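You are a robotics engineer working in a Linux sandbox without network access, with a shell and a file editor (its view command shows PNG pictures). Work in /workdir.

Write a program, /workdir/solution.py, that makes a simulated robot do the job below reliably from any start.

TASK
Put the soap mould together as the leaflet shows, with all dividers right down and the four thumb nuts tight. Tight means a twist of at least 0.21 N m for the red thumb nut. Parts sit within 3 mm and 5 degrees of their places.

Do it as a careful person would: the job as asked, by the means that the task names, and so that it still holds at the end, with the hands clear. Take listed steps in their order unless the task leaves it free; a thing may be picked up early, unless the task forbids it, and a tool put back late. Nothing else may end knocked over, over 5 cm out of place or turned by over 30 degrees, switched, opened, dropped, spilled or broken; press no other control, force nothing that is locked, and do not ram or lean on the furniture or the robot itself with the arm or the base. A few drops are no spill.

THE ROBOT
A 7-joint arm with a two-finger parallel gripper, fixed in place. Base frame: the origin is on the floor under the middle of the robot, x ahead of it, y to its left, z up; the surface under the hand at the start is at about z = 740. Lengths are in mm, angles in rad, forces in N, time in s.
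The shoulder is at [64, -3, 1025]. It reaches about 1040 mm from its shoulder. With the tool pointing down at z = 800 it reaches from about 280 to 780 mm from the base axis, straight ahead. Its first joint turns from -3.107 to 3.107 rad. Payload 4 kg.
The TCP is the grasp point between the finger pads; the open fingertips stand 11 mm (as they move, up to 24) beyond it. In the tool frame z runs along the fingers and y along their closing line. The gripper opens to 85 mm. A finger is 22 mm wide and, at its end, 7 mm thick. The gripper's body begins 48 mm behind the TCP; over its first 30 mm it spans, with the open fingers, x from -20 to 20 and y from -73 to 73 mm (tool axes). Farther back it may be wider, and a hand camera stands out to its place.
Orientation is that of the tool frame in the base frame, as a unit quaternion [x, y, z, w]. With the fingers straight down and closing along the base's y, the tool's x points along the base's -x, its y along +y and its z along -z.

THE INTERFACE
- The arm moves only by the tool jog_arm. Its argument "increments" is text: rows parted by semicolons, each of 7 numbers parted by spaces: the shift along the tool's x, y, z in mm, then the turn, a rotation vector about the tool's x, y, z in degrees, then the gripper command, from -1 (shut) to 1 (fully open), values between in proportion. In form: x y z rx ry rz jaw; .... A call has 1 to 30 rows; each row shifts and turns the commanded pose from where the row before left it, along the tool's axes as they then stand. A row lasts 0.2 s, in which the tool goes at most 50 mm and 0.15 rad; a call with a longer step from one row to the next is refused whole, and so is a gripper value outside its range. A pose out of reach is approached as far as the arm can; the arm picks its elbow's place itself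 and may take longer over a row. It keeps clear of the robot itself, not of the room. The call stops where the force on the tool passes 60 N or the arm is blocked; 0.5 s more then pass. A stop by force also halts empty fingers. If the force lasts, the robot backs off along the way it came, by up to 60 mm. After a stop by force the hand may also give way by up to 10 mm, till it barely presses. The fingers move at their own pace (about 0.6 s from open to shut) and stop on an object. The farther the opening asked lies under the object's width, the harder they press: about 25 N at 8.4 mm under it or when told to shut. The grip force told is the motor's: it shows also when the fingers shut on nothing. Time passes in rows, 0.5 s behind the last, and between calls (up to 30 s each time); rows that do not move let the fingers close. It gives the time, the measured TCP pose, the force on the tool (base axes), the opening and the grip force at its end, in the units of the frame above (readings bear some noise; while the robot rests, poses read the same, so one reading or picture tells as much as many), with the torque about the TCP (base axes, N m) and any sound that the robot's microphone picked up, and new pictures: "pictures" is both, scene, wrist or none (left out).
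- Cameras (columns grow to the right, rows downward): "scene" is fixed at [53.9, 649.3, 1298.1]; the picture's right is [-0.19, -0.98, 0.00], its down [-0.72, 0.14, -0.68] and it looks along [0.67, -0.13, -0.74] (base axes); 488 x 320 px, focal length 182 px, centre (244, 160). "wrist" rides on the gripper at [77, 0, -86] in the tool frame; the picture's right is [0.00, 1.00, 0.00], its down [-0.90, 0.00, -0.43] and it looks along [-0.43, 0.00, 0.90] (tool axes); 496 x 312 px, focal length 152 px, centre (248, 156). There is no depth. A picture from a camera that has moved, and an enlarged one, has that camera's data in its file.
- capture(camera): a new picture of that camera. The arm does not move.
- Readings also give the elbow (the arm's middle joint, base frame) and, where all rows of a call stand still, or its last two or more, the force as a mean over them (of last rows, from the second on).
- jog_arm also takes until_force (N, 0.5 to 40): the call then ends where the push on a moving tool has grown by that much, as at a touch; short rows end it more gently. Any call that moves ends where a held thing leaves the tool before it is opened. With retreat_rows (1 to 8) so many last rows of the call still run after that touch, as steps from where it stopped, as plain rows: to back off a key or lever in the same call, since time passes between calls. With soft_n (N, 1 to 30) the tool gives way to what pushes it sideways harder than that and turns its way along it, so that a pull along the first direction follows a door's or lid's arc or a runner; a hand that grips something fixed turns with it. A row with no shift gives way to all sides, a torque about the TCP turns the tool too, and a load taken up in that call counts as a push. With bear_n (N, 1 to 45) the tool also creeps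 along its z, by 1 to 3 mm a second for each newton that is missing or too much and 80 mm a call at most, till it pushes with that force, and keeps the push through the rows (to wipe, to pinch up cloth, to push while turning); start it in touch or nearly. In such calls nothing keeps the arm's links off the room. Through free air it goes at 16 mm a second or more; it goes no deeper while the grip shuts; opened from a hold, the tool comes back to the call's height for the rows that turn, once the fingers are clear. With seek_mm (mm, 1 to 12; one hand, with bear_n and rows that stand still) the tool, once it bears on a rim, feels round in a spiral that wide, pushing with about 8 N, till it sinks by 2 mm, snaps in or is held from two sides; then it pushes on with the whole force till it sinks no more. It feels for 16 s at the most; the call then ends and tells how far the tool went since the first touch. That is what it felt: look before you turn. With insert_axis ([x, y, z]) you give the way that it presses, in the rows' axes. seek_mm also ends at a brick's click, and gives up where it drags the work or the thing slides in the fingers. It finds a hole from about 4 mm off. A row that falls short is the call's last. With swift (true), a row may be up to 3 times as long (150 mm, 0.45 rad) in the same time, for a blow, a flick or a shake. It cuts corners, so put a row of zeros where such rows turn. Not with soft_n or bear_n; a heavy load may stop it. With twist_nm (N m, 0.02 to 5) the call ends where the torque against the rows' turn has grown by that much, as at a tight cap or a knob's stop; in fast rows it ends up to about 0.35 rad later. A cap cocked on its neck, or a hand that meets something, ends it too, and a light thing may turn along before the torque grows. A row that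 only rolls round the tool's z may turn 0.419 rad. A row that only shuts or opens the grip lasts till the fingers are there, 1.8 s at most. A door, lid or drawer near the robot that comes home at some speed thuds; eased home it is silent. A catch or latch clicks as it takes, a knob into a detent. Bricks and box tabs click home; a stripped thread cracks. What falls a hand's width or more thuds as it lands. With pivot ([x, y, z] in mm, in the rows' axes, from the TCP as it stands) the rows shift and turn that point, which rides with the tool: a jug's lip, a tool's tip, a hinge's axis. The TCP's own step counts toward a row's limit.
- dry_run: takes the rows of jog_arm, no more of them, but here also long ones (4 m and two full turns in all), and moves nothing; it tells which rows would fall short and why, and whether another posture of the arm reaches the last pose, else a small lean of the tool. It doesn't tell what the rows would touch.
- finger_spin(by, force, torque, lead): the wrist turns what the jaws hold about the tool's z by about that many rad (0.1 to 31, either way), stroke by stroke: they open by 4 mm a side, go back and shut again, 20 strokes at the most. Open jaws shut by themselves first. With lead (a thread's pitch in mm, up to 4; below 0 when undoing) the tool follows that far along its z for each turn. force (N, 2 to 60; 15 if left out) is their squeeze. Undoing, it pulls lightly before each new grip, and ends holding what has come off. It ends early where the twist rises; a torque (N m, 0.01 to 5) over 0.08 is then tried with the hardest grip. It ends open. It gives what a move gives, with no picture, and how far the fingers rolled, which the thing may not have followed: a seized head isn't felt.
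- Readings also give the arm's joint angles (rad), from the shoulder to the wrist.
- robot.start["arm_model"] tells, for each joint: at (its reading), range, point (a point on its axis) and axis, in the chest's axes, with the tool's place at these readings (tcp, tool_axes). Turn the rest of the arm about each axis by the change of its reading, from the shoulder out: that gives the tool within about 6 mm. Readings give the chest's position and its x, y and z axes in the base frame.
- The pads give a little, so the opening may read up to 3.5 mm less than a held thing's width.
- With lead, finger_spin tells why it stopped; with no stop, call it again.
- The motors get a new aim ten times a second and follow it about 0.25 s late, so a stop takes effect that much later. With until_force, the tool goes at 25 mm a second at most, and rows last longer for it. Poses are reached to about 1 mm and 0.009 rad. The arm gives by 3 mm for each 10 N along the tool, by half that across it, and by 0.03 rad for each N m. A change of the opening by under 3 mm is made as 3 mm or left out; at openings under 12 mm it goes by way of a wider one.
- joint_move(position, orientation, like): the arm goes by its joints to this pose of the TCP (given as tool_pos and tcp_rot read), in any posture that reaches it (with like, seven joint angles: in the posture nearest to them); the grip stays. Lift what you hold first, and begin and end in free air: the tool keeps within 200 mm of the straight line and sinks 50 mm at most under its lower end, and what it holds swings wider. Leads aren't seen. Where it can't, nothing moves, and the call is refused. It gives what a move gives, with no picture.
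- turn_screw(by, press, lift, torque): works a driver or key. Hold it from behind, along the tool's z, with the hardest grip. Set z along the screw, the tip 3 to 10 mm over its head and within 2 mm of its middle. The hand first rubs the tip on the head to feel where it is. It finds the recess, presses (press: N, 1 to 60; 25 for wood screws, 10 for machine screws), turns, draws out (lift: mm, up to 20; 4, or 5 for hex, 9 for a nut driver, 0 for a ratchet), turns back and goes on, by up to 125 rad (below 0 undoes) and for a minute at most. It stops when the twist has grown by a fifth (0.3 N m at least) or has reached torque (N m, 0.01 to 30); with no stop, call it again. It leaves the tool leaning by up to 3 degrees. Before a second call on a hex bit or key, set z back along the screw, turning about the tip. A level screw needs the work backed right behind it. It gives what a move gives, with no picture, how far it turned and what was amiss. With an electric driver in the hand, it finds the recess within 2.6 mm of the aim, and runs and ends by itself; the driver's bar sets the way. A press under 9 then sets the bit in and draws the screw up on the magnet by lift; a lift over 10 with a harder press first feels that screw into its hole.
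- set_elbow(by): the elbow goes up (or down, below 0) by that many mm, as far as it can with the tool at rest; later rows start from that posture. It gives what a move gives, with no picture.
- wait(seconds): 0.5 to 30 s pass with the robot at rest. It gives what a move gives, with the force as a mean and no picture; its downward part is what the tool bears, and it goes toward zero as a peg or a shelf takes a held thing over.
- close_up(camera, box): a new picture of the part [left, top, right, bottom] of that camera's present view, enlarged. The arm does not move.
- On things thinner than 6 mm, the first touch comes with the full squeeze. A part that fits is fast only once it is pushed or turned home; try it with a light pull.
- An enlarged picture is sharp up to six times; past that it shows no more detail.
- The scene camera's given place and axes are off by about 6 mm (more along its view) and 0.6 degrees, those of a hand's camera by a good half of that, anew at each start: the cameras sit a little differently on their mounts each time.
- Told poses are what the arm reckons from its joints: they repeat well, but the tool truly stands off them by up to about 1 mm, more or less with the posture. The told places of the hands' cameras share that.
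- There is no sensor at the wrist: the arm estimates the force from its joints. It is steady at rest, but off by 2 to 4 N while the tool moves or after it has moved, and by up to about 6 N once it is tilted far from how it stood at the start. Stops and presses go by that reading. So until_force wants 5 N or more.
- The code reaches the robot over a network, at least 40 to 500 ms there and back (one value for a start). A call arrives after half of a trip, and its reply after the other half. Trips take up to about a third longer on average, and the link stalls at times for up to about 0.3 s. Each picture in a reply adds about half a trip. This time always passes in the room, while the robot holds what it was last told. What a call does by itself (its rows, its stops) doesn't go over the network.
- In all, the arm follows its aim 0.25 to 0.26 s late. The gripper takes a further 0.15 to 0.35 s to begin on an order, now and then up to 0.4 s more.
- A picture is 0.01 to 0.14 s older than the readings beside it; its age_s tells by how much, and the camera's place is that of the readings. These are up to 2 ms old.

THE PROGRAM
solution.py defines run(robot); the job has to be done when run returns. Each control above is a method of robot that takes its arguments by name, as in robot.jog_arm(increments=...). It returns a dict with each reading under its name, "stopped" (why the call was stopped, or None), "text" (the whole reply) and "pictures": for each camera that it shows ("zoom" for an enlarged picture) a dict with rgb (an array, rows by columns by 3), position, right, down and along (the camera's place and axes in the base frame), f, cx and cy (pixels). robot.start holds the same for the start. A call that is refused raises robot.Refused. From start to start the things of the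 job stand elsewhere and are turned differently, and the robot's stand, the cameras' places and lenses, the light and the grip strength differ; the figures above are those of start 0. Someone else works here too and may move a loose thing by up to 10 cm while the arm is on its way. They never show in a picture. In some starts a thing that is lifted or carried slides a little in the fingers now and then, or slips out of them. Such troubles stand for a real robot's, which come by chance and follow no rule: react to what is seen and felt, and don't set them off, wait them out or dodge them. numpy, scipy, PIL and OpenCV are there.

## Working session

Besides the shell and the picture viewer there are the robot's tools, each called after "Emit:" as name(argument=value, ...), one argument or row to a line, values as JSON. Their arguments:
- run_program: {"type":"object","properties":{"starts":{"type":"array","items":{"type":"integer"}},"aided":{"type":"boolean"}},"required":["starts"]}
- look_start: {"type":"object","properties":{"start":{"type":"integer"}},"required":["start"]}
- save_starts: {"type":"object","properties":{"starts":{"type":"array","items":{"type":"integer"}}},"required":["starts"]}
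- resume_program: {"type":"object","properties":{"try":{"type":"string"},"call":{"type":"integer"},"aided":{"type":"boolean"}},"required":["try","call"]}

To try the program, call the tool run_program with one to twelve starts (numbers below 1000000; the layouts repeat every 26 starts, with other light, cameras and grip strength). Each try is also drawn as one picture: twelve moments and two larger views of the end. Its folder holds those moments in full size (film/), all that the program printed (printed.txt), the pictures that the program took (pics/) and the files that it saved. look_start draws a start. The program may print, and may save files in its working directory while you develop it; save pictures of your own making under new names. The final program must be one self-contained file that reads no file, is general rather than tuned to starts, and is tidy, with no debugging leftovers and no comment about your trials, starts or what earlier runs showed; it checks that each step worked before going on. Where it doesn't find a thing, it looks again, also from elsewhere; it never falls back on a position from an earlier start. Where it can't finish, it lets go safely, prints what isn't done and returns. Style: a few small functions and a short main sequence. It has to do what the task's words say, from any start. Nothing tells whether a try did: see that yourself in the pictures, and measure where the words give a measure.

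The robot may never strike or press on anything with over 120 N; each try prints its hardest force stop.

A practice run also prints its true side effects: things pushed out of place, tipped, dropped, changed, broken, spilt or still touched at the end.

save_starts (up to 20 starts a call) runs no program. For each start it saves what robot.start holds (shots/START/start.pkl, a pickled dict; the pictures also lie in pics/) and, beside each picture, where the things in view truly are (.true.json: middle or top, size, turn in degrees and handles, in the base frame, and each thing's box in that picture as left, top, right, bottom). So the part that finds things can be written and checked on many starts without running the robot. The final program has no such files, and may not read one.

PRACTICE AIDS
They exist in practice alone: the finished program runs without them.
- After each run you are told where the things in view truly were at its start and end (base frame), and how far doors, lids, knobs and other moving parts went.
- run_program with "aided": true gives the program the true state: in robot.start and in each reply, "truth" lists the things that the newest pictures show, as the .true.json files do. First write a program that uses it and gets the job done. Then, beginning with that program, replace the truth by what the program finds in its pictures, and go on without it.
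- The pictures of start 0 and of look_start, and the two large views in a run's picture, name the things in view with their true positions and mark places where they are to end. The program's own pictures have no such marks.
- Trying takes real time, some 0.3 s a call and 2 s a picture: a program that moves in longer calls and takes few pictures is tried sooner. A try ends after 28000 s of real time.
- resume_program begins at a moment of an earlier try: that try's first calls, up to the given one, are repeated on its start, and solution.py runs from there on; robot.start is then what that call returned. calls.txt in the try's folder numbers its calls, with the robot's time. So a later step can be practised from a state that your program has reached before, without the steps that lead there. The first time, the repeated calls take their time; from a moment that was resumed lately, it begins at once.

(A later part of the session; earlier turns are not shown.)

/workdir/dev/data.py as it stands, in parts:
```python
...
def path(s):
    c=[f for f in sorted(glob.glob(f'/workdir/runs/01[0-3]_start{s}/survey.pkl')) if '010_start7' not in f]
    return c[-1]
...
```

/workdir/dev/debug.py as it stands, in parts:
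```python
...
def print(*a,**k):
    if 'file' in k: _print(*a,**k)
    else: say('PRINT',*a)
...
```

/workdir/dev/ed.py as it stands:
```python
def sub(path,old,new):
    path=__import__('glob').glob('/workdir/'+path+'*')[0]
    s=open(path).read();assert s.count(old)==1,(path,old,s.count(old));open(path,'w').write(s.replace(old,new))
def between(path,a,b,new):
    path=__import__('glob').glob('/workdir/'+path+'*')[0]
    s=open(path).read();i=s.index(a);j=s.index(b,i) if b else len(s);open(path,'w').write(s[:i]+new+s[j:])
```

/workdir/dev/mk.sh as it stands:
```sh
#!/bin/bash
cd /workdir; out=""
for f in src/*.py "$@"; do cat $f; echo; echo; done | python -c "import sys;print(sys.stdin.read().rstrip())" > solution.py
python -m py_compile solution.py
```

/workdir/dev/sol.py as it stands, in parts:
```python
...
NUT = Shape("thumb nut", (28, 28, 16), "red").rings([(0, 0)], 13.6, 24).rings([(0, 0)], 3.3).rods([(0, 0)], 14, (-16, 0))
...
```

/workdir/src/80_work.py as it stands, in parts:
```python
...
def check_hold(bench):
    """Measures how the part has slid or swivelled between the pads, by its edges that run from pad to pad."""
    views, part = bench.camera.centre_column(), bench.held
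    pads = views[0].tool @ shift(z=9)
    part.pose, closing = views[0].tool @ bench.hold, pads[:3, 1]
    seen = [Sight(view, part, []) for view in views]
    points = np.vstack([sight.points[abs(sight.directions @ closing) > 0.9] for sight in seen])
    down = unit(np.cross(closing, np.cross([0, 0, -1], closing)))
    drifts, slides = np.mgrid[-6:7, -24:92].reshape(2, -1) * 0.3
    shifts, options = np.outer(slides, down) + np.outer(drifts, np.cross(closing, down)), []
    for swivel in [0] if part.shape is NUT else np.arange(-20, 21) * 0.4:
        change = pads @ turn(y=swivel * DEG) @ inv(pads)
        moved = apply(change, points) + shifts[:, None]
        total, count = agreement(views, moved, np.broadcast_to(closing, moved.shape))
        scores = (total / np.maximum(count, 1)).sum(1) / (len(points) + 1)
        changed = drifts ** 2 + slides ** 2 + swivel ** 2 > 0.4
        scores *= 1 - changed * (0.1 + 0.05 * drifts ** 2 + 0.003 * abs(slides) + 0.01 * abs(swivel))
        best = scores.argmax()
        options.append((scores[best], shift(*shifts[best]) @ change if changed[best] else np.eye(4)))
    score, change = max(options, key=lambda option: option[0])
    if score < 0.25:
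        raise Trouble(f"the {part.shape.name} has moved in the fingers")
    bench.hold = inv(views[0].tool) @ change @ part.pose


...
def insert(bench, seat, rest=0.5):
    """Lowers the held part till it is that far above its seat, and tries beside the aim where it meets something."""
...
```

```bash
cd /workdir && for d in runs/037_* runs/046_*; do echo "$d: $(grep -v 'together' $d/printed.txt | cut -c1-90 | head -5 | tr '\n' '|')"; done; awk '/1515 c/{f=1} f{print} /1592 c/{exit}' runs/058_start3/log.txt | cut -c1-200 | head -60
```

```text
runs/037_start208: 
runs/037_start209: fit_next: the blue divider has moved in the fingers.|
runs/037_start210: 
runs/037_start211: fit_next: the clamp bar is not where it was.|
runs/037_start212: 
runs/037_start213: fit_next: the part slipped out of the fingers.|fit_next: the part slipped out of the fingers.|fit_next: the fingers missed the blue divider.|fit_next: the fingers missed the blue divider.|fit_next: the fingers missed the blue divider.|
runs/037_start214: 
runs/037_start215: fit_next: the thumb nut is not where it was.|
runs/037_start216: 
runs/037_start217: 
runs/037_start218: 
runs/037_start219: fit_next: the part slipped out of the fingers.|fit_next: the thumb nut is not where it was.|
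runs/046_start220: 
runs/046_start221: 
runs/046_start222: fit_next: the blue divider does not go in.|
runs/046_start223: 
runs/046_start224: fit_next: the clamp bar is not where it was.|
runs/046_start225: 
runs/046_start226: fit_next: the part slipped out of the fingers.|fit_next: the part slipped out of the fingers.|fit_next: the fingers met something at the long wall.|
runs/046_start227: fit_next: the part slipped out of the fingers.|fit_next: the board is not where it was.|look_again: the board is not to be seen.|look_again: the board is not to be seen.|look_again: the board is not to be seen.|
runs/046_start228: 
runs/046_start229: fit_next: the thumb nut does not get tight.|fit_next: the board is not where it was.|fit_next: the thumb nut does not get tight.|fit_next: the thumb nut does not go in.|fit_next: the thumb nut has moved in the fingers.|
runs/046_start230: 
runs/046_start231: fit_next: the blue divider is not to be found.|
[1515 c904] EVENT rest blue divider [-105.6  -76.4   73.8] yaw 70 lean 4.2 ('err', array([-0.6,  0. , -0.1]), 4) after (5, [810.0, 858.0])
[1515 c904] PART 6 blue divider
[1515 c904]   plan blue divider 1 cost 4.9 w 4.0 open 14 [-45.  -0.   6.  -0.   0.  -0.] tilt 4 1.3s
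[1515 c904]   plan blue divider 1 cost 4.9 w 4.0 open 14 [-45.  -0.   6.  -0.   0.  -0.] tilt 4 1.1s
[1526 c908]   fit 342 blue divider q0.67 [-0.2   0.9   0.01 -0.    0.    0.15] n 2
[1526 c908]   plan blue divider 1 cost 4.9 w 4.0 open 14 [-45.   0.   6.   0.   0.   0.] tilt 4 0.9s
[1530 c909]   grip 14.0 14.4 0.0 F [0.9, 0.8, 0.9] J [0.791, 0.375, -0.208, 1.649, 0.157, 1.154, -0.548] pred [-0.08  1.15 -0.47]
[1534 c911]   feel {'force': 8, 'step': 6} False left [-0.11  0.45 -0.99] [-0.1 -0.1  0.1] F [0.7, 3.1, -0.9] w 14.4
[1534 c913]   fit 343 blue divider q0.70 [-0.25 -0.06  0.01  0.   -0.   -0.13] n 2
[1537 c914]   feel {'force': 8} False left [-0.6   0.38 -0.97] [-0.1  -0.1   0.23] F [1.0, 0.8, -0.1] w 14.4
[1540 c915]   feel {'force': 8, 'step': 4} False left [-0.64  0.17 -0.97] [-0.1  -0.1   0.23] F [0.5, 1.4, 0.8] w 14.4
[1541 c916]   grip 0 3.9 29.4 F [0.9, 0.4, 0.0] J [0.82, 0.543, -0.175, 1.834, 0.222, 0.806, -0.618] pred [-0.1   0.79 -0.5 ]
[1548 c924]   HOLD 345 blue divider changed [-0.  0.  0.  0.  0.  0.] true-est [ 0.85 -1.    0.01] (0, [871.0, 920.0])
[1548 c928]   fit 346 board q0.72 [ 0.66 -0.32  0.49 -0.    0.   -0.13] n 4
[1558 c929]   feel {'force': 6, 'step': 4} False left [-0.02  0.19 -0.24] [ 0.02 -0.15  0.22] F [-0.4, 1.5, -1.0] w 3.9
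[1558 c932]   HOLD 351 blue divider changed [ 0.  0.  0. -0.  0. -0.] true-est [ 1.38 -0.54  0.12] (0, [820.0, 870.0])
[1558 c936]   fit 352 board q0.78 [-0.08  0.14  0.06  0.   -0.    0.  ] n 4
[1565 c938]   feel {'force': 6, 'step': 1.3} False left [-0.18  0.3  -0.78] [ 0.02 -0.15 -0.25] F [0.0, 1.0, -1.1] w 3.9
[1568 c939]   feel {'force': 6, 'step': 1.3} True left [-0.18 -0.1  -3.28] [ 0.11 -0.62 -0.25] F [1.4, 1.0, -1.1] w 3.9
[1569 c943]   HOLD 357 blue divider changed [0. 0. 0. 0. 0. 0.] true-est [ 0.59 -0.94 -0.63] (1, [811.0, 861.0])
[1574 c945]   feel {'force': 6, 'step': 1.3} False left [-0.81 -0.44 -1.68] [ 0.19 -1.08  0.  ] F [1.0, 0.0, 2.2] w 3.9
[1578 c946]   feel {'force': 6, 'step': 1.3} False left [-0.21 -0.64 -1.18] [ 0.09 -1.13 -0.25] F [0.4, 0.7, 4.5] w 3.9
[1581 c947]   feel {'force': 6, 'step': 1.3} False left [-0.91 -1.44 -2.48] [-0.02 -1.18 -0.15] F [0.0, 2.4, 5.5] w 3.9
[1583 c948]   feel {'force': 6, 'step': 1.3} True left [ -1.41  -2.24 -17.38] [ 0.11 -0.62 -0.36] F [3.0, 3.2, 2.0] w 3.9
[1584 c952]   HOLD 358 blue divider changed [-0.11  0.   -1.2   0.   -0.4  -0.  ] true-est [ -0.94  -0.68 -14.06] (15, [777.0, 860.0])
[1584 c952] EVENT hold blue divider changed [-0.1 -1.2 -0.4] err [ -0.9  -0.7 -14.1]
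[1588 c954]   feel {'force': 6, 'step': 1.3} False left [ 0.1   0.5  -0.08] [-0.05  0.42  0.11] F [-0.9, 0.8, 0.0] w 3.9
[1590 c955]   feel {'force': 6, 'step': 1.3} True left [ -0.3    0.8  -14.38] [-0.08 -0.35  0.  ] F [-0.3, 0.3, 1.5] w 3.9
[1592 c959]   HOLD 359 blue divider changed [ 0.  0. -0.  0.  0. -0.] true-est [ -1.22  -0.63 -15.01] (15, [776.0, 858.0])
```

```bash
cd /workdir && cat > solution.py <<'E'
def run(robot):
    r=robot.close_up(camera='wrist',box=[160,100,336,212])
    print(robot.start['tool_pos'],robot.start['grip_width'],robot.start['force'],robot.start['joint angles'])
    print([t for t in r.get('truth',[]) if 'nut' in t['name']])
E
```

```text
(no output)
```

Emit:
resume_program(
  try="058_start6",
  call=892,
  aided=true,
)

```text
start 6: the program ran to its end; ended at 1230 s after 1 calls; force stops 0; side effects: sm nut2 is still touched; picture: runs/059_start6/film.png
truly, at the start (base frame, mm): soap mould board middle [526.0, -85.0, 788.0], turned -85.0 degrees; long mould wall middle [685.0, 230.0, 765.0], turned -81.0 degrees; short mould wall middle [576.0, 220.0, 765.0], turned -79.0 degrees; long mould wall middle [529.0, 253.0, 765.0], turned -91.0 degrees; short mould wall middle [463.0, 193.0, 765.0], turned -118.0 degrees; white divider middle [499.0, -396.0, 772.0], turned -84.0 degrees; blue divider middle [423.0, -404.0, 772.0], turned -84.0 degrees; clamp bar middle [341.0, 246.0, 746.0], turned -111.0 degrees; white divider middle [537.0, -392.0, 772.0], turned -84.0 degrees; blue divider middle [461.0, -400.0, 772.0], turned -84.0 degrees; clamp bar middle [344.0, -315.0, 746.0], turned -90.0 degrees; red thumb nut middle [272.0, 36.0, 748.0], turned 75.0 degrees; red thumb nut middle [360.0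, 52.0, 748.0], turned -96.0 degrees; red thumb nut middle [354.0, -169.0, 748.0], turned 89.0 degrees; red thumb nut middle [304.0, -180.0, 748.0], turned -25.0 degrees; soap mould leaflet middle [762.0, -216.0, 873.0], turned -88.0 degrees
truly, at the end (base frame, mm): soap mould board middle [526.0, -85.0, 788.0], turned -85.0 degrees; long mould wall middle [449.0, -92.0, 785.0], turned 95.0 degrees; short mould wall middle [535.0, -180.0, 785.0], turned -175.0 degrees; long mould wall middle [603.0, -77.0, 785.0], turned -85.0 degrees; short mould wall middle [517.0, 12.0, 785.0], turned 5.0 degrees; white divider middle [548.0, -82.0, 784.0], turned -85.0 degrees; blue divider middle [523.0, -55.0, 784.0], turned 5.0 degrees; clamp bar middle [537.0, -196.0, 816.0], turned -174.0 degrees; white divider middle [503.0, -87.0, 784.0], turned 95.0 degrees; blue divider middle [529.0, -114.0, 784.0], turned 5.0 degrees; clamp bar middle [516.0, 27.0, 816.0], turned 5.0 degrees; red thumb nut middle [272.0, 36.0, 748.0], turned 75.0 degrees; red thumb nut middle [360.0, 53.0, 778.0], turned -96.0 degrees; red thumb nut middle [439.0, 19.0, 836.0], turned 70.0 degrees
[360.5, 52.7, 798.6] 26.0 [1.1, -1.0, -0.9] [0.103, 0.471, -0.087, 2.293, 0.106, 0.382, -0.021]
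[{'name': 'red thumb nut', 'centre': [272.0, 36.0, 748.0], 'size': [28.0, 28.0, 16.0], 'yaw': 75.0, 'tilt': 0, 'foot_top_z': [740.0, 756.0]}, {'name': 'red thumb nut', 'centre': [360.0, 53.0, 778.0], 'size': [28.0, 28.0, 16.0], 'yaw': -96.0, 'tilt': 0, 'foot_top_z': [770.0, 786.0]}, {'name': 'red thumb nut', 'centre': [650.0, -146.0, 753.0], 'size': [28.0, 28.0, 16.0], 'yaw': 92.0, 'tilt': 90, 'foot_top_z': [735.0, 771.0]}, {'name': 'red thumb nut', 'centre': [439.0, 19.0, 836.0], 'size': [28.0, 28.0, 16.0], 'yaw': 70.0, 'tilt': 0, 'foot_top_z': [828.0, 844.0]}]
```

```bash
cd /workdir && sed -n 436,452p runs/058_start6/log.txt | cut -c1-300; cat dev/drop2.py; cat dev/opt.py
```

```text
[1075 c781]   grip 0 26.0 28.0 F [0.1, -1.9, 3.0] J [-0.588, 0.557, 0.068, 2.325, -0.134, 0.265, 0.773] pred [-0.    0.26  0.63]
[1084 c789]   HOLD 321 thumb nut changed [ 0.  0.  0.  0. -0.  0.] true-est [ 0.1  -0.05  0.24] (0, [871.0, 887.0])
[1084 c791]   fit 322 board q0.83 [ 0.3  -0.22 -0.05  0.   -0.   -0.02] n 2
[1088 c792]   feel {'force': 6, 'step': 4} False left [-0.43  0.57 -0.4 ] [-0.01 -0.11 -0.19] F [3.0, 0.2, 2.0] w 26.0
[1088 c795]   HOLD 323 thumb nut changed [ 0.  0.  0. -0.  0.  0.] true-est [ 0.11 -0.21 -0.27] (0, [847.0, 863.0])
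[1088 c797]   fit 324 board q0.89 [ 0.15  0.27 -0.01  0.   -0.    0.03] n 2
[1092 c799]   feel {'force': 6, 'step': 1.3} False left [-0.6   0.4   0.08] [-0.01 -0.11 -0.22] F [1.6, -1.0, 0.9] w 26.0
[1093 c800]   feel {'force': 6, 'step': 1.3} False left [-0.    0.   -0.52] [-0.01 -0.11 -0.22] F [2.6, 1.2, 0.6] w 26.0
[1095 c801]   feel {'force': 6, 'step': 1.3} False left [-0.5   0.1  -0.12] [-0.17 -0.12 -0.22] F [2.9, 0.5, 1.3] w 26.0
[1097 c802]   grip 36 36.0 0.0 F [3.0, 0.6, 1.3] J [-0.164, 0.456, -0.288, 1.995, 0.192, 0.717, 1.381] pred [0.   0.71 1.57]
[1097 c803]   grip 36.0 36.0 0.1 F [2.9, 0.5, 1.3] J [-0.164, 0.456, -0.288, 1.995, 0.192, 0.717, 1.381] pred [0.   0.71 1.57]
[1099 c804] PART 11 thumb nut
[1099 c804]   plan thumb nut 1 cost 0.0 w 28.0 open 38 [  0.   0. -12.   0.   0.   0.] tilt 0 0.1s
[1099 c804]   plan thumb nut 1 cost 0.0 w 28.0 open 38 [  0.   0. -12.   0.   0.  -0.] tilt 0 0.1s
[1099 c804]   plan thumb nut 1 cost 11.5 w 28.0 open 41 [  0.  -0. -12.  -6.  -1.  -0.] tilt 6 0.4s
[1099 c804]   plan thumb nut 1 cost 0.0 w 28.0 open 38 [  0.   0. -12.   0.   0.   0.] tilt 0 0.0s
[1106 c806]   fit 325 thumb nut q0.86 [-0.12 -0.3  -0.    0.    0.    0.  ] n 1
# stress harness: lets go of parts near the end of the way to the seat
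DROP=dict(now=None,plan=None,done=set());KINDS=[(0,),(1,),(8,),(9,)];SHARE=1;LAST=10;SPREAD=2;SEED=0
@hook('fit_next')
def _(o,bench,index):
    if DROP['plan'] is None:
        rng=np.random.default_rng(int(np.sum(bench.camera.picture['rgb']))+SEED)
        DROP['plan']={int(rng.choice(k)):rng.uniform(-1,1,6)*[s,s,0,0,0,s/300] for k in KINDS if rng.random()<SHARE for s in [rng.choice(np.ravel(SPREAD))]};say('DROPS',DROP['plan'])
    DROP['index']=index;return o(bench,index)
@hook('insert')
def _(o,bench,seat,*a):
    i=DROP['index'];arm=bench.arm
    if i in DROP['plan'] and i not in DROP['done']:
        DROP['done'].add(i)
        bring_over(bench,bench.board.pose@seat@twist(DROP['plan'][i]),POST_HEIGHT+35-seat[2,3]+bench.held.shape.size[2])
        arm.grip(arm.gripped+6);arm.grip(0);arm.gripped=50
        raise Trouble('DROPPED %s'%DROP['plan'][i].round(1))
    return o(bench,seat,*a)
def tighten(bench): bench.arm.grip(36)
@hook('review')
def _(o,bench,index,part):
    if part.shape is NUT: bench.loose.remove(part);bench.seated[index]=part
    else: o(bench,index,part)
def finish(b):
    open('events.txt','w').write('\n'.join(EVENTS));_print('seated',sorted(b.seated),'sim',NOW[0],'real',round(time.time()-T0))
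KINDS=[(2,3),(4,5),(6,7),(10,11)];SPREAD=(2,10,40);LAST=12
```

```bash
cd /workdir && python - <<'E'
import sys;sys.path.insert(0,'dev')
from ed import *
sub('src/80',"""    drifts, slides = np.mgrid[-6:7, -24:92].reshape(2, -1) * 0.3
    shifts, options = np.outer(slides, down) + np.outer(drifts, np.cross(closing, down)), []
    for swivel in [0] if part.shape is NUT else np.arange(-20, 21) * 0.4:
""","""    drift, swivels = (0, [0]) if part.shape is NUT else (6, np.arange(-20, 21) * 0.4)
    drifts, slides = np.mgrid[-drift:drift + 1, -24:92].reshape(2, -1) * 0.3
    shifts, options = np.outer(slides, down) + np.outer(drifts, np.cross(closing, down)), []
    for swivel in swivels:
""")
E
cd dev && python h6.py 058_start6 058_start1 058_start12 047_start229 2>&1 | cut -c1-200 | tail -50; cd .. && dev/mk.sh && python -c "import solution" && cp solution.py dev/final_c.py && grep -c "truth\|open(" solution.py
```

```text
058_start6 355 thumb nut [0.49 8.  ] diff [ 1.8 -0.   2.7 -0.  -0.  -0. ] err old/new [ 3.   0.6 -2.8] [ 1.2  0.6 -0.1]
058_start6 357 thumb nut [ 0.61 11.  ] diff [ 1.8 -0.   2.7  0.  -0.  -0. ] err old/new [ 2.2 -0.2 -2.6] [ 0.4 -0.2  0.1]
058_start6 359 thumb nut [ 0.63 11.  ] diff [ 1.8 -0.   2.7 -0.  -0.   0. ] err old/new [ 2.7  0.1 -2.8] [ 0.9  0.1 -0.1]
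058_start6 360 thumb nut [ 0.62 11.  ] diff [ 1.8 -0.   2.7 -0.  -0.  -0. ] err old/new [ 2.4 -0.3 -2.6] [ 0.6 -0.3  0.1]
058_start1 280 blue divider [ 0.88 60.  ] diff [ 0.2  0.2  0.  -0.7 -0.  -0. ] err old/new [0.1 0.  0.1] [-0.   0.1  0.2]
long wall 16 [0.3  0.43 0.4  0.3  0.43 0.4 ] [ 0.59 18.  ]
short wall 21 [0.38 0.57 0.57 0.38 0.57 0.57] [ 0.54 24.  ]
white divider 21 [0.97 0.52 1.1  0.97 0.52 1.1 ] [ 0.46 15.  ]
blue divider 21 [0.39 0.49 1.53 0.39 0.49 1.53] [0.56 3.  ]
clamp bar 22 [0.4  0.47 0.5  0.4  0.47 0.5 ] [ 0.75 11.  ]
thumb nut 25 [1.25 0.35 1.3  0.77 0.35 0.73] [0.46 8.  ]
0
```

Emit:
run_program(
  starts=[232,233,234,235,236,237,238,239,240,241,242,243],
)

```text
start 232: the program ran to its end; ended at 1795 s after 721 calls; force stops 0; side effects: none; picture: runs/060_start232/film.png
truly, at the start (base frame, mm): soap mould board middle [527.0, 297.0, 788.0], turned -38.0 degrees; long mould wall middle [355.0, 559.0, 765.0], turned -45.0 degrees; short mould wall middle [318.0, 451.0, 765.0], turned -46.0 degrees; long mould wall middle [312.0, 534.0, 765.0], turned 131.0 degrees; short mould wall middle [261.0, 415.0, 765.0], turned -72.0 degrees; white divider middle [780.0, 143.0, 772.0], turned -31.0 degrees; blue divider middle [740.0, 78.0, 772.0], turned -31.0 degrees; clamp bar middle [190.0, 360.0, 746.0], turned -46.0 degrees; white divider middle [800.0, 175.0, 772.0], turned -31.0 degrees; blue divider middle [760.0, 110.0, 772.0], turned -31.0 degrees; clamp bar middle [709.0, -5.0, 746.0], turned -40.0 degrees; red thumb nut middle [275.0, 254.0, 748.0], turned 121.0 degrees; red thumb nut middle [423.0, 187.0, 748.0], turned -178.0 degrees; red thumb nut middle [379.0, 109.0, 748.0], turned 133.0 degrees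; red thumb nut middle [456.0, 79.0, 748.0], turned 78.0 degrees
truly, at the end (base frame, mm): soap mould board middle [528.0, 297.0, 788.0], turned -38.0 degrees; long mould wall middle [481.0, 236.0, 785.0], turned 141.0 degrees; short mould wall middle [603.0, 236.0, 785.0], turned -128.0 degrees; long mould wall middle [575.0, 356.0, 785.0], turned -39.0 degrees; short mould wall middle [453.0, 356.0, 785.0], turned 52.0 degrees; white divider middle [542.0, 314.0, 784.0], turned 142.0 degrees; blue divider middle [504.0, 314.0, 784.0], turned 52.0 degrees; clamp bar middle [616.0, 227.0, 816.0], turned 52.0 degrees; white divider middle [514.0, 278.0, 784.0], turned -38.0 degrees; blue divider middle [551.0, 278.0, 784.0], turned 52.0 degrees; clamp bar middle [441.0, 366.0, 816.0], turned 51.0 degrees; red thumb nut middle [663.0, 287.0, 830.0], turned -153.0 degrees; red thumb nut middle [568.0, 167.0, 830.0], turned -100.0 degrees; red thumb nut middle [488.0, 426.0, 830.0], turned -129.0 degrees; red thumb nut middle [392.0, 306.0, 830.0], turned 164.0 degrees
The mould is together and its nuts are tight.

start 233: the program ran to its end; ended at 2235 s after 842 calls; force stops 0; side effects: none; picture: runs/060_start233/film.png
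truly, at the start (base frame, mm): soap mould board middle [538.0, -121.0, 788.0], turned -85.0 degrees; long mould wall middle [739.0, 175.0, 765.0], turned -99.0 degrees; short mould wall middle [491.0, 194.0, 765.0], turned -85.0 degrees; long mould wall middle [609.0, 178.0, 765.0], turned -62.0 degrees; short mould wall middle [342.0, 84.0, 765.0], turned -82.0 degrees; white divider middle [561.0, -408.0, 772.0], turned -82.0 degrees; blue divider middle [486.0, -419.0, 772.0], turned -82.0 degrees; clamp bar middle [382.0, 280.0, 746.0], turned 96.0 degrees; white divider middle [599.0, -403.0, 772.0], turned -82.0 degrees; blue divider middle [524.0, -414.0, 772.0], turned -82.0 degrees; clamp bar middle [355.0, -393.0, 746.0], turned -47.0 degrees; red thumb nut middle [281.0, -9.0, 748.0], turned -167.0 degrees; red thumb nut middle [370.0, -60.0, 748.0], turned -25.0 degrees; red thumb nut middle [374.0, -167.0, 748.0], turned 179.0 degrees; red thumb nut middle [369.0, -216.0, 748.0], turned 52.0 degrees; divider holder middle [543.0, -411.0, 751.0], turned -82.0 degrees
truly, at the end (base frame, mm): soap mould board middle [538.0, -122.0, 788.0], turned -85.0 degrees; long mould wall middle [462.0, -128.0, 785.0], turned 95.0 degrees; short mould wall middle [530.0, -25.0, 785.0], turned 5.0 degrees; long mould wall middle [614.0, -115.0, 785.0], turned -85.0 degrees; short mould wall middle [547.0, -217.0, 785.0], turned -175.0 degrees; white divider middle [516.0, -123.0, 784.0], turned 95.0 degrees; blue divider middle [541.0, -151.0, 784.0], turned 5.0 degrees; clamp bar middle [548.0, -233.0, 816.0], turned 5.0 degrees; white divider middle [561.0, -119.0, 784.0], turned 95.0 degrees; blue divider middle [536.0, -91.0, 784.0], turned 5.0 degrees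; clamp bar middle [529.0, -10.0, 816.0], turned 5.0 degrees; red thumb nut middle [471.0, -240.0, 830.0], turned 45.0 degrees; red thumb nut middle [452.0, -17.0, 830.0], turned 31.0 degrees; red thumb nut middle [624.0, -227.0, 830.0], turned 1.0 degrees; red thumb nut middle [605.0, -4.0, 830.0], turned 103.0 degrees; divider holder middle [543.0, -411.0, 751.0], turned -82.0 degrees
fit_next: the thumb nut is not to be found.
fit_next: the thumb nut is not to be found.
The mould is together and its nuts are tight.

start 234: the program ran to its end; ended at 2337 s after 934 calls; force stops 0; side effects: none; picture: runs/060_start234/film.png
truly, at the start (base frame, mm): soap mould board middle [452.0, 327.0, 788.0], turned -44.0 degrees; long mould wall middle [433.0, 632.0, 765.0], turned -67.0 degrees; short mould wall middle [212.0, 521.0, 765.0], turned -51.0 degrees; long mould wall middle [241.0, 597.0, 765.0], turned -48.0 degrees; short mould wall middle [229.0, 438.0, 765.0], turned -53.0 degrees; white divider middle [683.0, 202.0, 772.0], turned -47.0 degrees; blue divider middle [627.0, 151.0, 772.0], turned -47.0 degrees; clamp bar middle [142.0, 403.0, 746.0], turned -53.0 degrees; white divider middle [711.0, 228.0, 772.0], turned -47.0 degrees; blue divider middle [655.0, 177.0, 772.0], turned -47.0 degrees; clamp bar middle [500.0, 81.0, 746.0], turned 31.0 degrees; red thumb nut middle [258.0, 270.0, 748.0], turned 86.0 degrees; red thumb nut middle [343.0, 180.0, 748.0], turned 124.0 degrees; red thumb nut middle [407.0, 171.0, 748.0], turned -39.0 degrees; red thumb nut middle [373.0, 122.0, 748.0], turned 94.0 degrees; divider holder middle [669.0, 189.0, 751.0], turned -47.0 degrees
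truly, at the end (base frame, mm): soap mould board middle [452.0, 327.0, 788.0], turned -43.0 degrees; long mould wall middle [505.0, 383.0, 785.0], turned -43.0 degrees; short mould wall middle [383.0, 393.0, 785.0], turned 47.0 degrees; long mould wall middle [401.0, 271.0, 785.0], turned 137.0 degrees; short mould wall middle [522.0, 261.0, 785.0], turned -133.0 degrees; white divider middle [437.0, 310.0, 784.0], turned 137.0 degrees; blue divider middle [474.0, 306.0, 784.0], turned -133.0 degrees; clamp bar middle [535.0, 250.0, 816.0], turned -133.0 degrees; white divider middle [468.0, 343.0, 784.0], turned -43.0 degrees; blue divider middle [431.0, 347.0, 784.0], turned -133.0 degrees; clamp bar middle [372.0, 404.0, 816.0], turned 46.0 degrees; red thumb nut middle [586.0, 305.0, 830.0], turned -42.0 degrees; red thumb nut middle [424.0, 459.0, 830.0], turned 67.0 degrees; red thumb nut middle [318.0, 348.0, 830.0], turned -40.0 degrees; red thumb nut middle [481.0, 194.0, 830.0], turned 152.0 degrees; divider holder middle [669.0, 189.0, 751.0], turned -48.0 degrees
fit_next: the part slipped out of the fingers.
fit_next: the part slipped out of the fingers.
The mould is together and its nuts are tight.

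start 235: the program ran to its end; ended at 1800 s after 694 calls; force stops 0; side effects: none; picture: runs/060_start235/film.png
truly, at the start (base frame, mm): soap mould board middle [485.0, 324.0, 788.0], turned -51.0 degrees; long mould wall middle [330.0, 626.0, 765.0], turned -54.0 degrees; short mould wall middle [238.0, 504.0, 765.0], turned -52.0 degrees; long mould wall middle [226.0, 613.0, 765.0], turned -57.0 degrees; short mould wall middle [218.0, 458.0, 765.0], turned -50.0 degrees; white divider middle [756.0, 159.0, 772.0], turned -39.0 degrees; blue divider middle [708.0, 100.0, 772.0], turned -39.0 degrees; clamp bar middle [149.0, 388.0, 746.0], turned 99.0 degrees; white divider middle [780.0, 188.0, 772.0], turned -39.0 degrees; blue divider middle [732.0, 129.0, 772.0], turned -39.0 degrees; clamp bar middle [592.0, 40.0, 746.0], turned 164.0 degrees; red thumb nut middle [282.0, 312.0, 748.0], turned -108.0 degrees; red thumb nut middle [295.0, 201.0, 748.0], turned -149.0 degrees; red thumb nut middle [394.0, 172.0, 748.0], turned -57.0 degrees; red thumb nut middle [397.0, 91.0, 748.0], turned 2.0 degrees
truly, at the end (base frame, mm): soap mould board middle [485.0, 324.0, 788.0], turned -51.0 degrees; long mould wall middle [425.0, 277.0, 785.0], turned 129.0 degrees; short mould wall middle [545.0, 250.0, 785.0], turned -141.0 degrees; long mould wall middle [544.0, 373.0, 785.0], turned -51.0 degrees; short mould wall middle [424.0, 400.0, 785.0], turned 39.0 degrees; white divider middle [502.0, 339.0, 784.0], turned -51.0 degrees; blue divider middle [503.0, 302.0, 784.0], turned 39.0 degrees; clamp bar middle [556.0, 238.0, 816.0], turned 39.0 degrees; white divider middle [467.0, 311.0, 784.0], turned 129.0 degrees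; blue divider middle [466.0, 349.0, 784.0], turned 39.0 degrees; clamp bar middle [414.0, 412.0, 816.0], turned -141.0 degrees; red thumb nut middle [496.0, 189.0, 830.0], turned 169.0 degrees; red thumb nut middle [474.0, 460.0, 830.0], turned 39.0 degrees; red thumb nut middle [355.0, 363.0, 830.0], turned 53.0 degrees; red thumb nut middle [615.0, 286.0, 830.0], turned 180.0 degrees
The mould is together and its nuts are tight.

start 236: the program ran to its end; ended at 5934 s after 2203 calls; force stops 0; side effects: none; picture: runs/060_start236/film.png
truly, at the start (base frame, mm): soap mould board middle [462.0, 432.0, 788.0], turned -45.0 degrees; long mould wall middle [232.0, 774.0, 765.0], turned -35.0 degrees; short mould wall middle [194.0, 622.0, 765.0], turned -43.0 degrees; long mould wall middle [241.0, 656.0, 765.0], turned -50.0 degrees; short mould wall middle [145.0, 595.0, 765.0], turned -60.0 degrees; white divider middle [726.0, 276.0, 772.0], turned -64.0 degrees; blue divider middle [658.0, 243.0, 772.0], turned -64.0 degrees; clamp bar middle [78.0, 534.0, 746.0], turned -34.0 degrees; white divider middle [760.0, 293.0, 772.0], turned -64.0 degrees; blue divider middle [692.0, 259.0, 772.0], turned -64.0 degrees; clamp bar middle [570.0, 110.0, 746.0], turned -79.0 degrees; red thumb nut middle [292.0, 353.0, 748.0], turned -166.0 degrees; red thumb nut middle [445.0, 251.0, 748.0], turned -139.0 degrees; red thumb nut middle [371.0, 298.0, 748.0], turned 43.0 degrees; red thumb nut middle [406.0, 136.0, 748.0], turned -89.0 degrees
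truly, at the end (base frame, mm): soap mould board middle [463.0, 431.0, 788.0], turned -45.0 degrees; long mould wall middle [517.0, 485.0, 785.0], turned -45.0 degrees; short mould wall middle [395.0, 499.0, 785.0], turned 45.0 degrees; long mould wall middle [408.0, 377.0, 785.0], turned 135.0 degrees; short mould wall middle [531.0, 364.0, 785.0], turned -135.0 degrees; white divider middle [479.0, 448.0, 784.0], turned -45.0 degrees; blue divider middle [485.0, 410.0, 784.0], turned 45.0 degrees; clamp bar middle [384.0, 510.0, 816.0], turned 45.0 degrees; white divider middle [447.0, 416.0, 784.0], turned -45.0 degrees; blue divider middle [442.0, 453.0, 784.0], turned -135.0 degrees; clamp bar middle [542.0, 352.0, 816.0], turned -134.0 degrees; red thumb nut middle [437.0, 564.0, 830.0], turned -86.0 degrees; red thumb nut middle [488.0, 298.0, 830.0], turned -98.0 degrees; red thumb nut middle [329.0, 455.0, 830.0], turned 158.0 degrees; red thumb nut middle [596.0, 406.0, 831.0], turned 13.0 degrees
fit_next: the thumb nut does not get tight.
fit_next: the thumb nut does not get tight.
fit_next: the thumb nut does not get tight.
fit_next: the thumb nut does not get tight.
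fit_next: the thumb nut does not get tight.
fit_next: the thumb nut does not get tight.
fit_next: the thumb nut does not go in.
fit_next: the thumb nut does not go in.
fit_next: the thumb nut does not go in.
fit_next: the thumb nut does not go in.
fit_next: the thumb nut does not get tight.
The mould is together and its nuts are tight.

start 237: the program ran to its end; ended at 2065 s after 727 calls; force stops 0; side effects: none; picture: runs/060_start237/film.png
truly, at the start (base frame, mm): soap mould board middle [498.0, 341.0, 788.0], turned -41.0 degrees; long mould wall middle [316.0, 706.0, 765.0], turned 145.0 degrees; short mould wall middle [272.0, 506.0, 765.0], turned -38.0 degrees; long mould wall middle [261.0, 590.0, 765.0], turned -40.0 degrees; short mould wall middle [264.0, 459.0, 765.0], turned -47.0 degrees; white divider middle [716.0, 114.0, 772.0], turned -68.0 degrees; blue divider middle [646.0, 86.0, 772.0], turned -68.0 degrees; clamp bar middle [201.0, 376.0, 746.0], turned -50.0 degrees; white divider middle [751.0, 129.0, 772.0], turned -68.0 degrees; blue divider middle [681.0, 100.0, 772.0], turned -68.0 degrees; clamp bar middle [536.0, 26.0, 746.0], turned -64.0 degrees; red thumb nut middle [204.0, 261.0, 748.0], turned -75.0 degrees; red thumb nut middle [362.0, 132.0, 748.0], turned 37.0 degrees; red thumb nut middle [317.0, 247.0, 748.0], turned -73.0 degrees; red thumb nut middle [432.0, 163.0, 748.0], turned 4.0 degrees
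truly, at the end (base frame, mm): soap mould board middle [497.0, 340.0, 788.0], turned -41.0 degrees; long mould wall middle [547.0, 399.0, 785.0], turned -41.0 degrees; short mould wall middle [570.0, 279.0, 785.0], turned -131.0 degrees; long mould wall middle [447.0, 284.0, 785.0], turned 139.0 degrees; short mould wall middle [424.0, 404.0, 785.0], turned 49.0 degrees; white divider middle [512.0, 359.0, 784.0], turned -41.0 degrees; blue divider middle [519.0, 322.0, 784.0], turned -131.0 degrees; clamp bar middle [581.0, 267.0, 816.0], turned -131.0 degrees; white divider middle [483.0, 325.0, 784.0], turned -41.0 degrees; blue divider middle [475.0, 362.0, 784.0], turned 49.0 degrees; clamp bar middle [413.0, 414.0, 816.0], turned 49.0 degrees; red thumb nut middle [531.0, 209.0, 830.0], turned 16.0 degrees; red thumb nut middle [463.0, 472.0, 830.0], turned 143.0 degrees; red thumb nut middle [362.0, 356.0, 830.0], turned 12.0 degrees; red thumb nut middle [632.0, 325.0, 830.0], turned 94.0 degrees; divider holder middle [698.0, 107.0, 751.0], turned -68.0 degrees
The mould is together and its nuts are tight.

start 238: the program ran to its end; ended at 2127 s after 801 calls; force stops 0; side effects: none; picture: runs/060_start238/film.png
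truly, at the start (base frame, mm): soap mould board middle [531.0, -180.0, 788.0], turned -94.0 degrees; long mould wall middle [597.0, 190.0, 765.0], turned -85.0 degrees; short mould wall middle [483.0, 78.0, 765.0], turned -89.0 degrees; long mould wall middle [544.0, 200.0, 765.0], turned -90.0 degrees; short mould wall middle [426.0, 109.0, 765.0], turned -88.0 degrees; white divider middle [565.0, -449.0, 772.0], turned -87.0 degrees; blue divider middle [489.0, -453.0, 772.0], turned -87.0 degrees; clamp bar middle [344.0, 134.0, 746.0], turned -112.0 degrees; white divider middle [603.0, -447.0, 772.0], turned -87.0 degrees; blue divider middle [527.0, -451.0, 772.0], turned -87.0 degrees; clamp bar middle [381.0, -495.0, 746.0], turned -114.0 degrees; red thumb nut middle [326.0, -47.0, 748.0], turned 7.0 degrees; red thumb nut middle [302.0, -261.0, 748.0], turned -167.0 degrees; red thumb nut middle [347.0, -166.0, 748.0], turned 75.0 degrees; red thumb nut middle [359.0, -310.0, 748.0], turned -111.0 degrees; divider holder middle [546.0, -450.0, 751.0], turned -87.0 degrees
truly, at the end (base frame, mm): soap mould board middle [531.0, -180.0, 788.0], turned -94.0 degrees; long mould wall middle [608.0, -185.0, 785.0], turned -94.0 degrees; short mould wall middle [526.0, -276.0, 785.0], turned 176.0 degrees; long mould wall middle [454.0, -175.0, 785.0], turned 86.0 degrees; short mould wall middle [540.0, -84.0, 785.0], turned -3.0 degrees; white divider middle [555.0, -182.0, 784.0], turned -94.0 degrees; blue divider middle [535.0, -151.0, 784.0], turned -4.0 degrees; clamp bar middle [524.0, -292.0, 816.0], turned 176.0 degrees; white divider middle [510.0, -179.0, 784.0], turned 86.0 degrees; blue divider middle [530.0, -210.0, 784.0], turned -4.0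 degrees; clamp bar middle [540.0, -68.0, 816.0], turned 176.0 degrees; red thumb nut middle [447.0, -286.0, 830.0], turned -26.0 degrees; red thumb nut middle [616.0, -73.0, 830.0], turned -130.0 degrees; red thumb nut middle [463.0, -63.0, 830.0], turned -24.0 degrees; red thumb nut middle [600.0, -297.0, 830.0], turned 127.0 degrees; divider holder middle [546.0, -450.0, 751.0], turned -87.0 degrees
fit_next: the board is not to be seen.
The mould is together and its nuts are tight.

start 239: the program ran to its end; ended at 2000 s after 820 calls; force stops 0; side effects: none; picture: runs/060_start239/film.png
truly, at the start (base frame, mm): soap mould board middle [576.0, 335.0, 788.0], turned -39.0 degrees; long mould wall middle [359.0, 637.0, 765.0], turned -35.0 degrees; short mould wall middle [308.0, 510.0, 765.0], turned -53.0 degrees; long mould wall middle [323.0, 577.0, 765.0], turned -49.0 degrees; short mould wall middle [283.0, 467.0, 765.0], turned -45.0 degrees; white divider middle [794.0, 161.0, 772.0], turned -27.0 degrees; blue divider middle [760.0, 94.0, 772.0], turned -27.0 degrees; clamp bar middle [214.0, 461.0, 746.0], turned -50.0 degrees; white divider middle [811.0, 195.0, 772.0], turned -27.0 degrees; blue divider middle [777.0, 128.0, 772.0], turned -27.0 degrees; clamp bar middle [680.0, -14.0, 746.0], turned -175.0 degrees; red thumb nut middle [346.0, 325.0, 748.0], turned -129.0 degrees; red thumb nut middle [483.0, 203.0, 748.0], turned 133.0 degrees; red thumb nut middle [406.0, 253.0, 748.0], turned 66.0 degrees; red thumb nut middle [451.0, 151.0, 748.0], turned 171.0 degrees
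truly, at the end (base frame, mm): soap mould board middle [558.0, 325.0, 788.0], turned -39.0 degrees; long mould wall middle [509.0, 265.0, 785.0], turned 141.0 degrees; short mould wall middle [483.0, 386.0, 785.0], turned 51.0 degrees; long mould wall middle [606.0, 384.0, 785.0], turned -39.0 degrees; short mould wall middle [633.0, 265.0, 785.0], turned -129.0 degrees; white divider middle [572.0, 342.0, 784.0], turned 141.0 degrees; blue divider middle [581.0, 306.0, 784.0], turned 51.0 degrees; clamp bar middle [472.0, 396.0, 816.0], turned 51.0 degrees; white divider middle [543.0, 307.0, 784.0], turned 141.0 degrees; blue divider middle [534.0, 344.0, 784.0], turned 51.0 degrees; clamp bar middle [646.0, 254.0, 816.0], turned -129.0 degrees; red thumb nut middle [520.0, 455.0, 830.0], turned -9.0 degrees; red thumb nut middle [423.0, 336.0, 830.0], turned 100.0 degrees; red thumb nut middle [597.0, 195.0, 830.0], turned -168.0 degrees
fit_next: the clamp bar is not where it was put.
The mould is together and its nuts are tight.

start 240: the program ran to its end; ended at 1856 s after 773 calls; force stops 0; side effects: none; picture: runs/060_start240/film.png
truly, at the start (base frame, mm): soap mould board middle [526.0, -85.0, 788.0], turned -85.0 degrees; long mould wall middle [685.0, 230.0, 765.0], turned -81.0 degrees; short mould wall middle [576.0, 220.0, 765.0], turned -79.0 degrees; long mould wall middle [529.0, 253.0, 765.0], turned -91.0 degrees; short mould wall middle [463.0, 193.0, 765.0], turned -118.0 degrees; white divider middle [499.0, -396.0, 772.0], turned -84.0 degrees; blue divider middle [423.0, -404.0, 772.0], turned -84.0 degrees; clamp bar middle [341.0, 246.0, 746.0], turned -111.0 degrees; white divider middle [537.0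, -392.0, 772.0], turned -84.0 degrees; blue divider middle [461.0, -400.0, 772.0], turned -84.0 degrees; clamp bar middle [344.0, -315.0, 746.0], turned -90.0 degrees; red thumb nut middle [272.0, 36.0, 748.0], turned 75.0 degrees; red thumb nut middle [360.0, 52.0, 748.0], turned -96.0 degrees; red thumb nut middle [354.0, -169.0, 748.0], turned 89.0 degrees; red thumb nut middle [304.0, -180.0, 748.0], turned -25.0 degrees; soap mould leaflet middle [762.0, -216.0, 873.0], turned -88.0 degrees
truly, at the end (base frame, mm): soap mould board middle [526.0, -85.0, 788.0], turned -84.0 degrees; long mould wall middle [450.0, -94.0, 785.0], turned 96.0 degrees; short mould wall middle [517.0, 9.0, 785.0], turned 5.0 degrees; long mould wall middle [602.0, -79.0, 785.0], turned -84.0 degrees; short mould wall middle [535.0, -181.0, 785.0], turned -174.0 degrees; white divider middle [548.0, -84.0, 784.0], turned -84.0 degrees; blue divider middle [529.0, -116.0, 784.0], turned 5.0 degrees; clamp bar middle [514.0, 25.0, 816.0], turned -174.0 degrees; white divider middle [503.0, -88.0, 784.0], turned -84.0 degrees; blue divider middle [523.0, -56.0, 784.0], turned 5.0 degrees; clamp bar middle [537.0, -197.0, 816.0], turned 5.0 degrees; red thumb nut middle [460.0, -204.0, 830.0], turned 7.0 degrees; red thumb nut middle [439.0, 19.0, 830.0], turned -35.0 degrees; red thumb nut middle [613.0, -190.0, 830.0], turned 92.0 degrees; red thumb nut middle [591.0, 33.0, 830.0], turned 37.0 degrees; divider holder middle [485.0, -397.0, 751.0], turned -84.0 degrees
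fit_next: the part slipped out of the fingers.
The mould is together and its nuts are tight.

start 241: the program ran to its end; ended at 1844 s after 770 calls; force stops 0; side effects: none; picture: runs/060_start241/film.png
truly, at the start (base frame, mm): soap mould board middle [576.0, 317.0, 788.0], turned -50.0 degrees; long mould wall middle [458.0, 761.0, 765.0], turned -37.0 degrees; short mould wall middle [300.0, 534.0, 765.0], turned -37.0 degrees; long mould wall middle [345.0, 565.0, 765.0], turned 131.0 degrees; short mould wall middle [286.0, 451.0, 765.0], turned -44.0 degrees; white divider middle [810.0, 144.0, 772.0], turned -53.0 degrees; blue divider middle [750.0, 97.0, 772.0], turned -53.0 degrees; clamp bar middle [261.0, 353.0, 746.0], turned -23.0 degrees; white divider middle [840.0, 167.0, 772.0], turned -53.0 degrees; blue divider middle [780.0, 120.0, 772.0], turned -53.0 degrees; clamp bar middle [679.0, -24.0, 746.0], turned 26.0 degrees; red thumb nut middle [332.0, 234.0, 748.0], turned 90.0 degrees; red thumb nut middle [427.0, 262.0, 748.0], turned -21.0 degrees; red thumb nut middle [377.0, 163.0, 748.0], turned 4.0 degrees; red thumb nut middle [486.0, 166.0, 748.0], turned -106.0 degrees; divider holder middle [795.0, 132.0, 751.0], turned -53.0 degrees
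truly, at the end (base frame, mm): soap mould board middle [575.0, 316.0, 788.0], turned -50.0 degrees; long mould wall middle [634.0, 366.0, 785.0], turned -50.0 degrees; short mould wall middle [513.0, 390.0, 785.0], turned 40.0 degrees; long mould wall middle [517.0, 267.0, 785.0], turned 130.0 degrees; short mould wall middle [637.0, 243.0, 785.0], turned -139.0 degrees; white divider middle [593.0, 331.0, 784.0], turned 130.0 degrees; blue divider middle [595.0, 294.0, 784.0], turned -139.0 degrees; clamp bar middle [502.0, 401.0, 816.0], turned 40.0 degrees; white divider middle [559.0, 302.0, 784.0], turned -50.0 degrees; blue divider middle [556.0, 340.0, 784.0], turned 41.0 degrees; clamp bar middle [648.0, 231.0, 816.0], turned 41.0 degrees; red thumb nut middle [706.0, 280.0, 830.0], turned -78.0 degrees; red thumb nut middle [444.0, 352.0, 830.0], turned 41.0 degrees; red thumb nut middle [561.0, 451.0, 830.0], turned 82.0 degrees; red thumb nut middle [589.0, 181.0, 830.0], turned -84.0 degrees
fit_next: the clamp bar is not where it was.
The mould is together and its nuts are tight.

start 242: the program ran to its end; ended at 2344 s after 703 calls; force stops 0; side effects: none; picture: runs/060_start242/film.png
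truly, at the start (base frame, mm): soap mould board middle [504.0, 295.0, 788.0], turned -46.0 degrees; long mould wall middle [317.0, 607.0, 765.0], turned 128.0 degrees; short mould wall middle [310.0, 463.0, 765.0], turned -37.0 degrees; long mould wall middle [320.0, 521.0, 765.0], turned -47.0 degrees; short mould wall middle [224.0, 456.0, 765.0], turned -49.0 degrees; white divider middle [762.0, 88.0, 772.0], turned -19.0 degrees; blue divider middle [737.0, 16.0, 772.0], turned -19.0 degrees; clamp bar middle [268.0, 323.0, 746.0], turned 139.0 degrees; white divider middle [774.0, 124.0, 772.0], turned -19.0 degrees; blue divider middle [750.0, 52.0, 772.0], turned -19.0 degrees; clamp bar middle [572.0, -4.0, 746.0], turned 115.0 degrees; red thumb nut middle [269.0, 240.0, 748.0], turned -59.0 degrees; red thumb nut middle [361.0, 137.0, 748.0], turned -45.0 degrees; red thumb nut middle [429.0, 75.0, 748.0], turned 117.0 degrees; red thumb nut middle [620.0, 130.0, 748.0], turned -61.0 degrees
truly, at the end (base frame, mm): soap mould board middle [504.0, 295.0, 788.0], turned -46.0 degrees; long mould wall middle [448.0, 242.0, 785.0], turned 134.0 degrees; short mould wall middle [571.0, 228.0, 785.0], turned -136.0 degrees; long mould wall middle [558.0, 349.0, 785.0], turned -46.0 degrees; short mould wall middle [437.0, 365.0, 785.0], turned 44.0 degrees; white divider middle [520.0, 312.0, 784.0], turned -45.0 degrees; blue divider middle [483.0, 318.0, 784.0], turned 44.0 degrees; clamp bar middle [582.0, 215.0, 816.0], turned -136.0 degrees; white divider middle [488.0, 280.0, 784.0], turned 135.0 degrees; blue divider middle [525.0, 275.0, 784.0], turned 44.0 degrees; clamp bar middle [425.0, 375.0, 816.0], turned -136.0 degrees; red thumb nut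 middle [480.0, 429.0, 830.0], turned -1.0 degrees; red thumb nut middle [527.0, 162.0, 830.0], turned 26.0 degrees; red thumb nut middle [637.0, 269.0, 830.0], turned -67.0 degrees; red thumb nut middle [371.0, 322.0, 830.0], turned -58.0 degrees
The mould is together and its nuts are tight.

start 243: the program ran to its end; ended at 1873 s after 763 calls; force stops 0; side effects: none; picture: runs/060_start243/film.png
truly, at the start (base frame, mm): soap mould board middle [458.0, 480.0, 788.0], turned -45.0 degrees; long mould wall middle [285.0, 756.0, 765.0], turned -47.0 degrees; short mould wall middle [233.0, 613.0, 765.0], turned -39.0 degrees; long mould wall middle [224.0, 728.0, 765.0], turned -51.0 degrees; short mould wall middle [187.0, 552.0, 765.0], turned -47.0 degrees; white divider middle [711.0, 280.0, 772.0], turned -37.0 degrees; blue divider middle [666.0, 220.0, 772.0], turned -37.0 degrees; clamp bar middle [148.0, 505.0, 746.0], turned 134.0 degrees; white divider middle [734.0, 311.0, 772.0], turned -37.0 degrees; blue divider middle [688.0, 250.0, 772.0], turned -37.0 degrees; clamp bar middle [508.0, 127.0, 746.0], turned 176.0 degrees; red thumb nut middle [241.0, 344.0, 748.0], turned 59.0 degrees; red thumb nut middle [324.0, 333.0, 748.0], turned -62.0 degrees; red thumb nut middle [298.0, 265.0, 748.0], turned -20.0 degrees; red thumb nut middle [366.0, 228.0, 748.0], turned 138.0 degrees
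truly, at the end (base frame, mm): soap mould board middle [450.0, 470.0, 788.0], turned -45.0 degrees; long mould wall middle [503.0, 524.0, 785.0], turned -45.0 degrees; short mould wall middle [381.0, 538.0, 785.0], turned 45.0 degrees; long mould wall middle [394.0, 416.0, 785.0], turned 135.0 degrees; short mould wall middle [517.0, 402.0, 785.0], turned -135.0 degrees; white divider middle [465.0, 486.0, 784.0], turned -45.0 degrees; blue divider middle [427.0, 491.0, 784.0], turned 45.0 degrees; clamp bar middle [529.0, 391.0, 816.0], turned 45.0 degrees; white divider middle [433.0, 454.0, 784.0], turned -45.0 degrees; blue divider middle [470.0, 449.0, 784.0], turned -135.0 degrees; clamp bar middle [370.0, 550.0, 816.0], turned -135.0 degrees; red thumb nut middle [474.0, 336.0, 830.0], turned -128.0 degrees; red thumb nut middle [583.0, 444.0, 830.0], turned 146.0 degrees; red thumb nut middle [425.0, 603.0, 830.0], turned 75.0 degrees; red thumb nut middle [316.0, 496.0, 830.0], turned -151.0 degrees
fit_next: the fingers met something at the clamp bar.
The mould is together and its nuts are tight.
```

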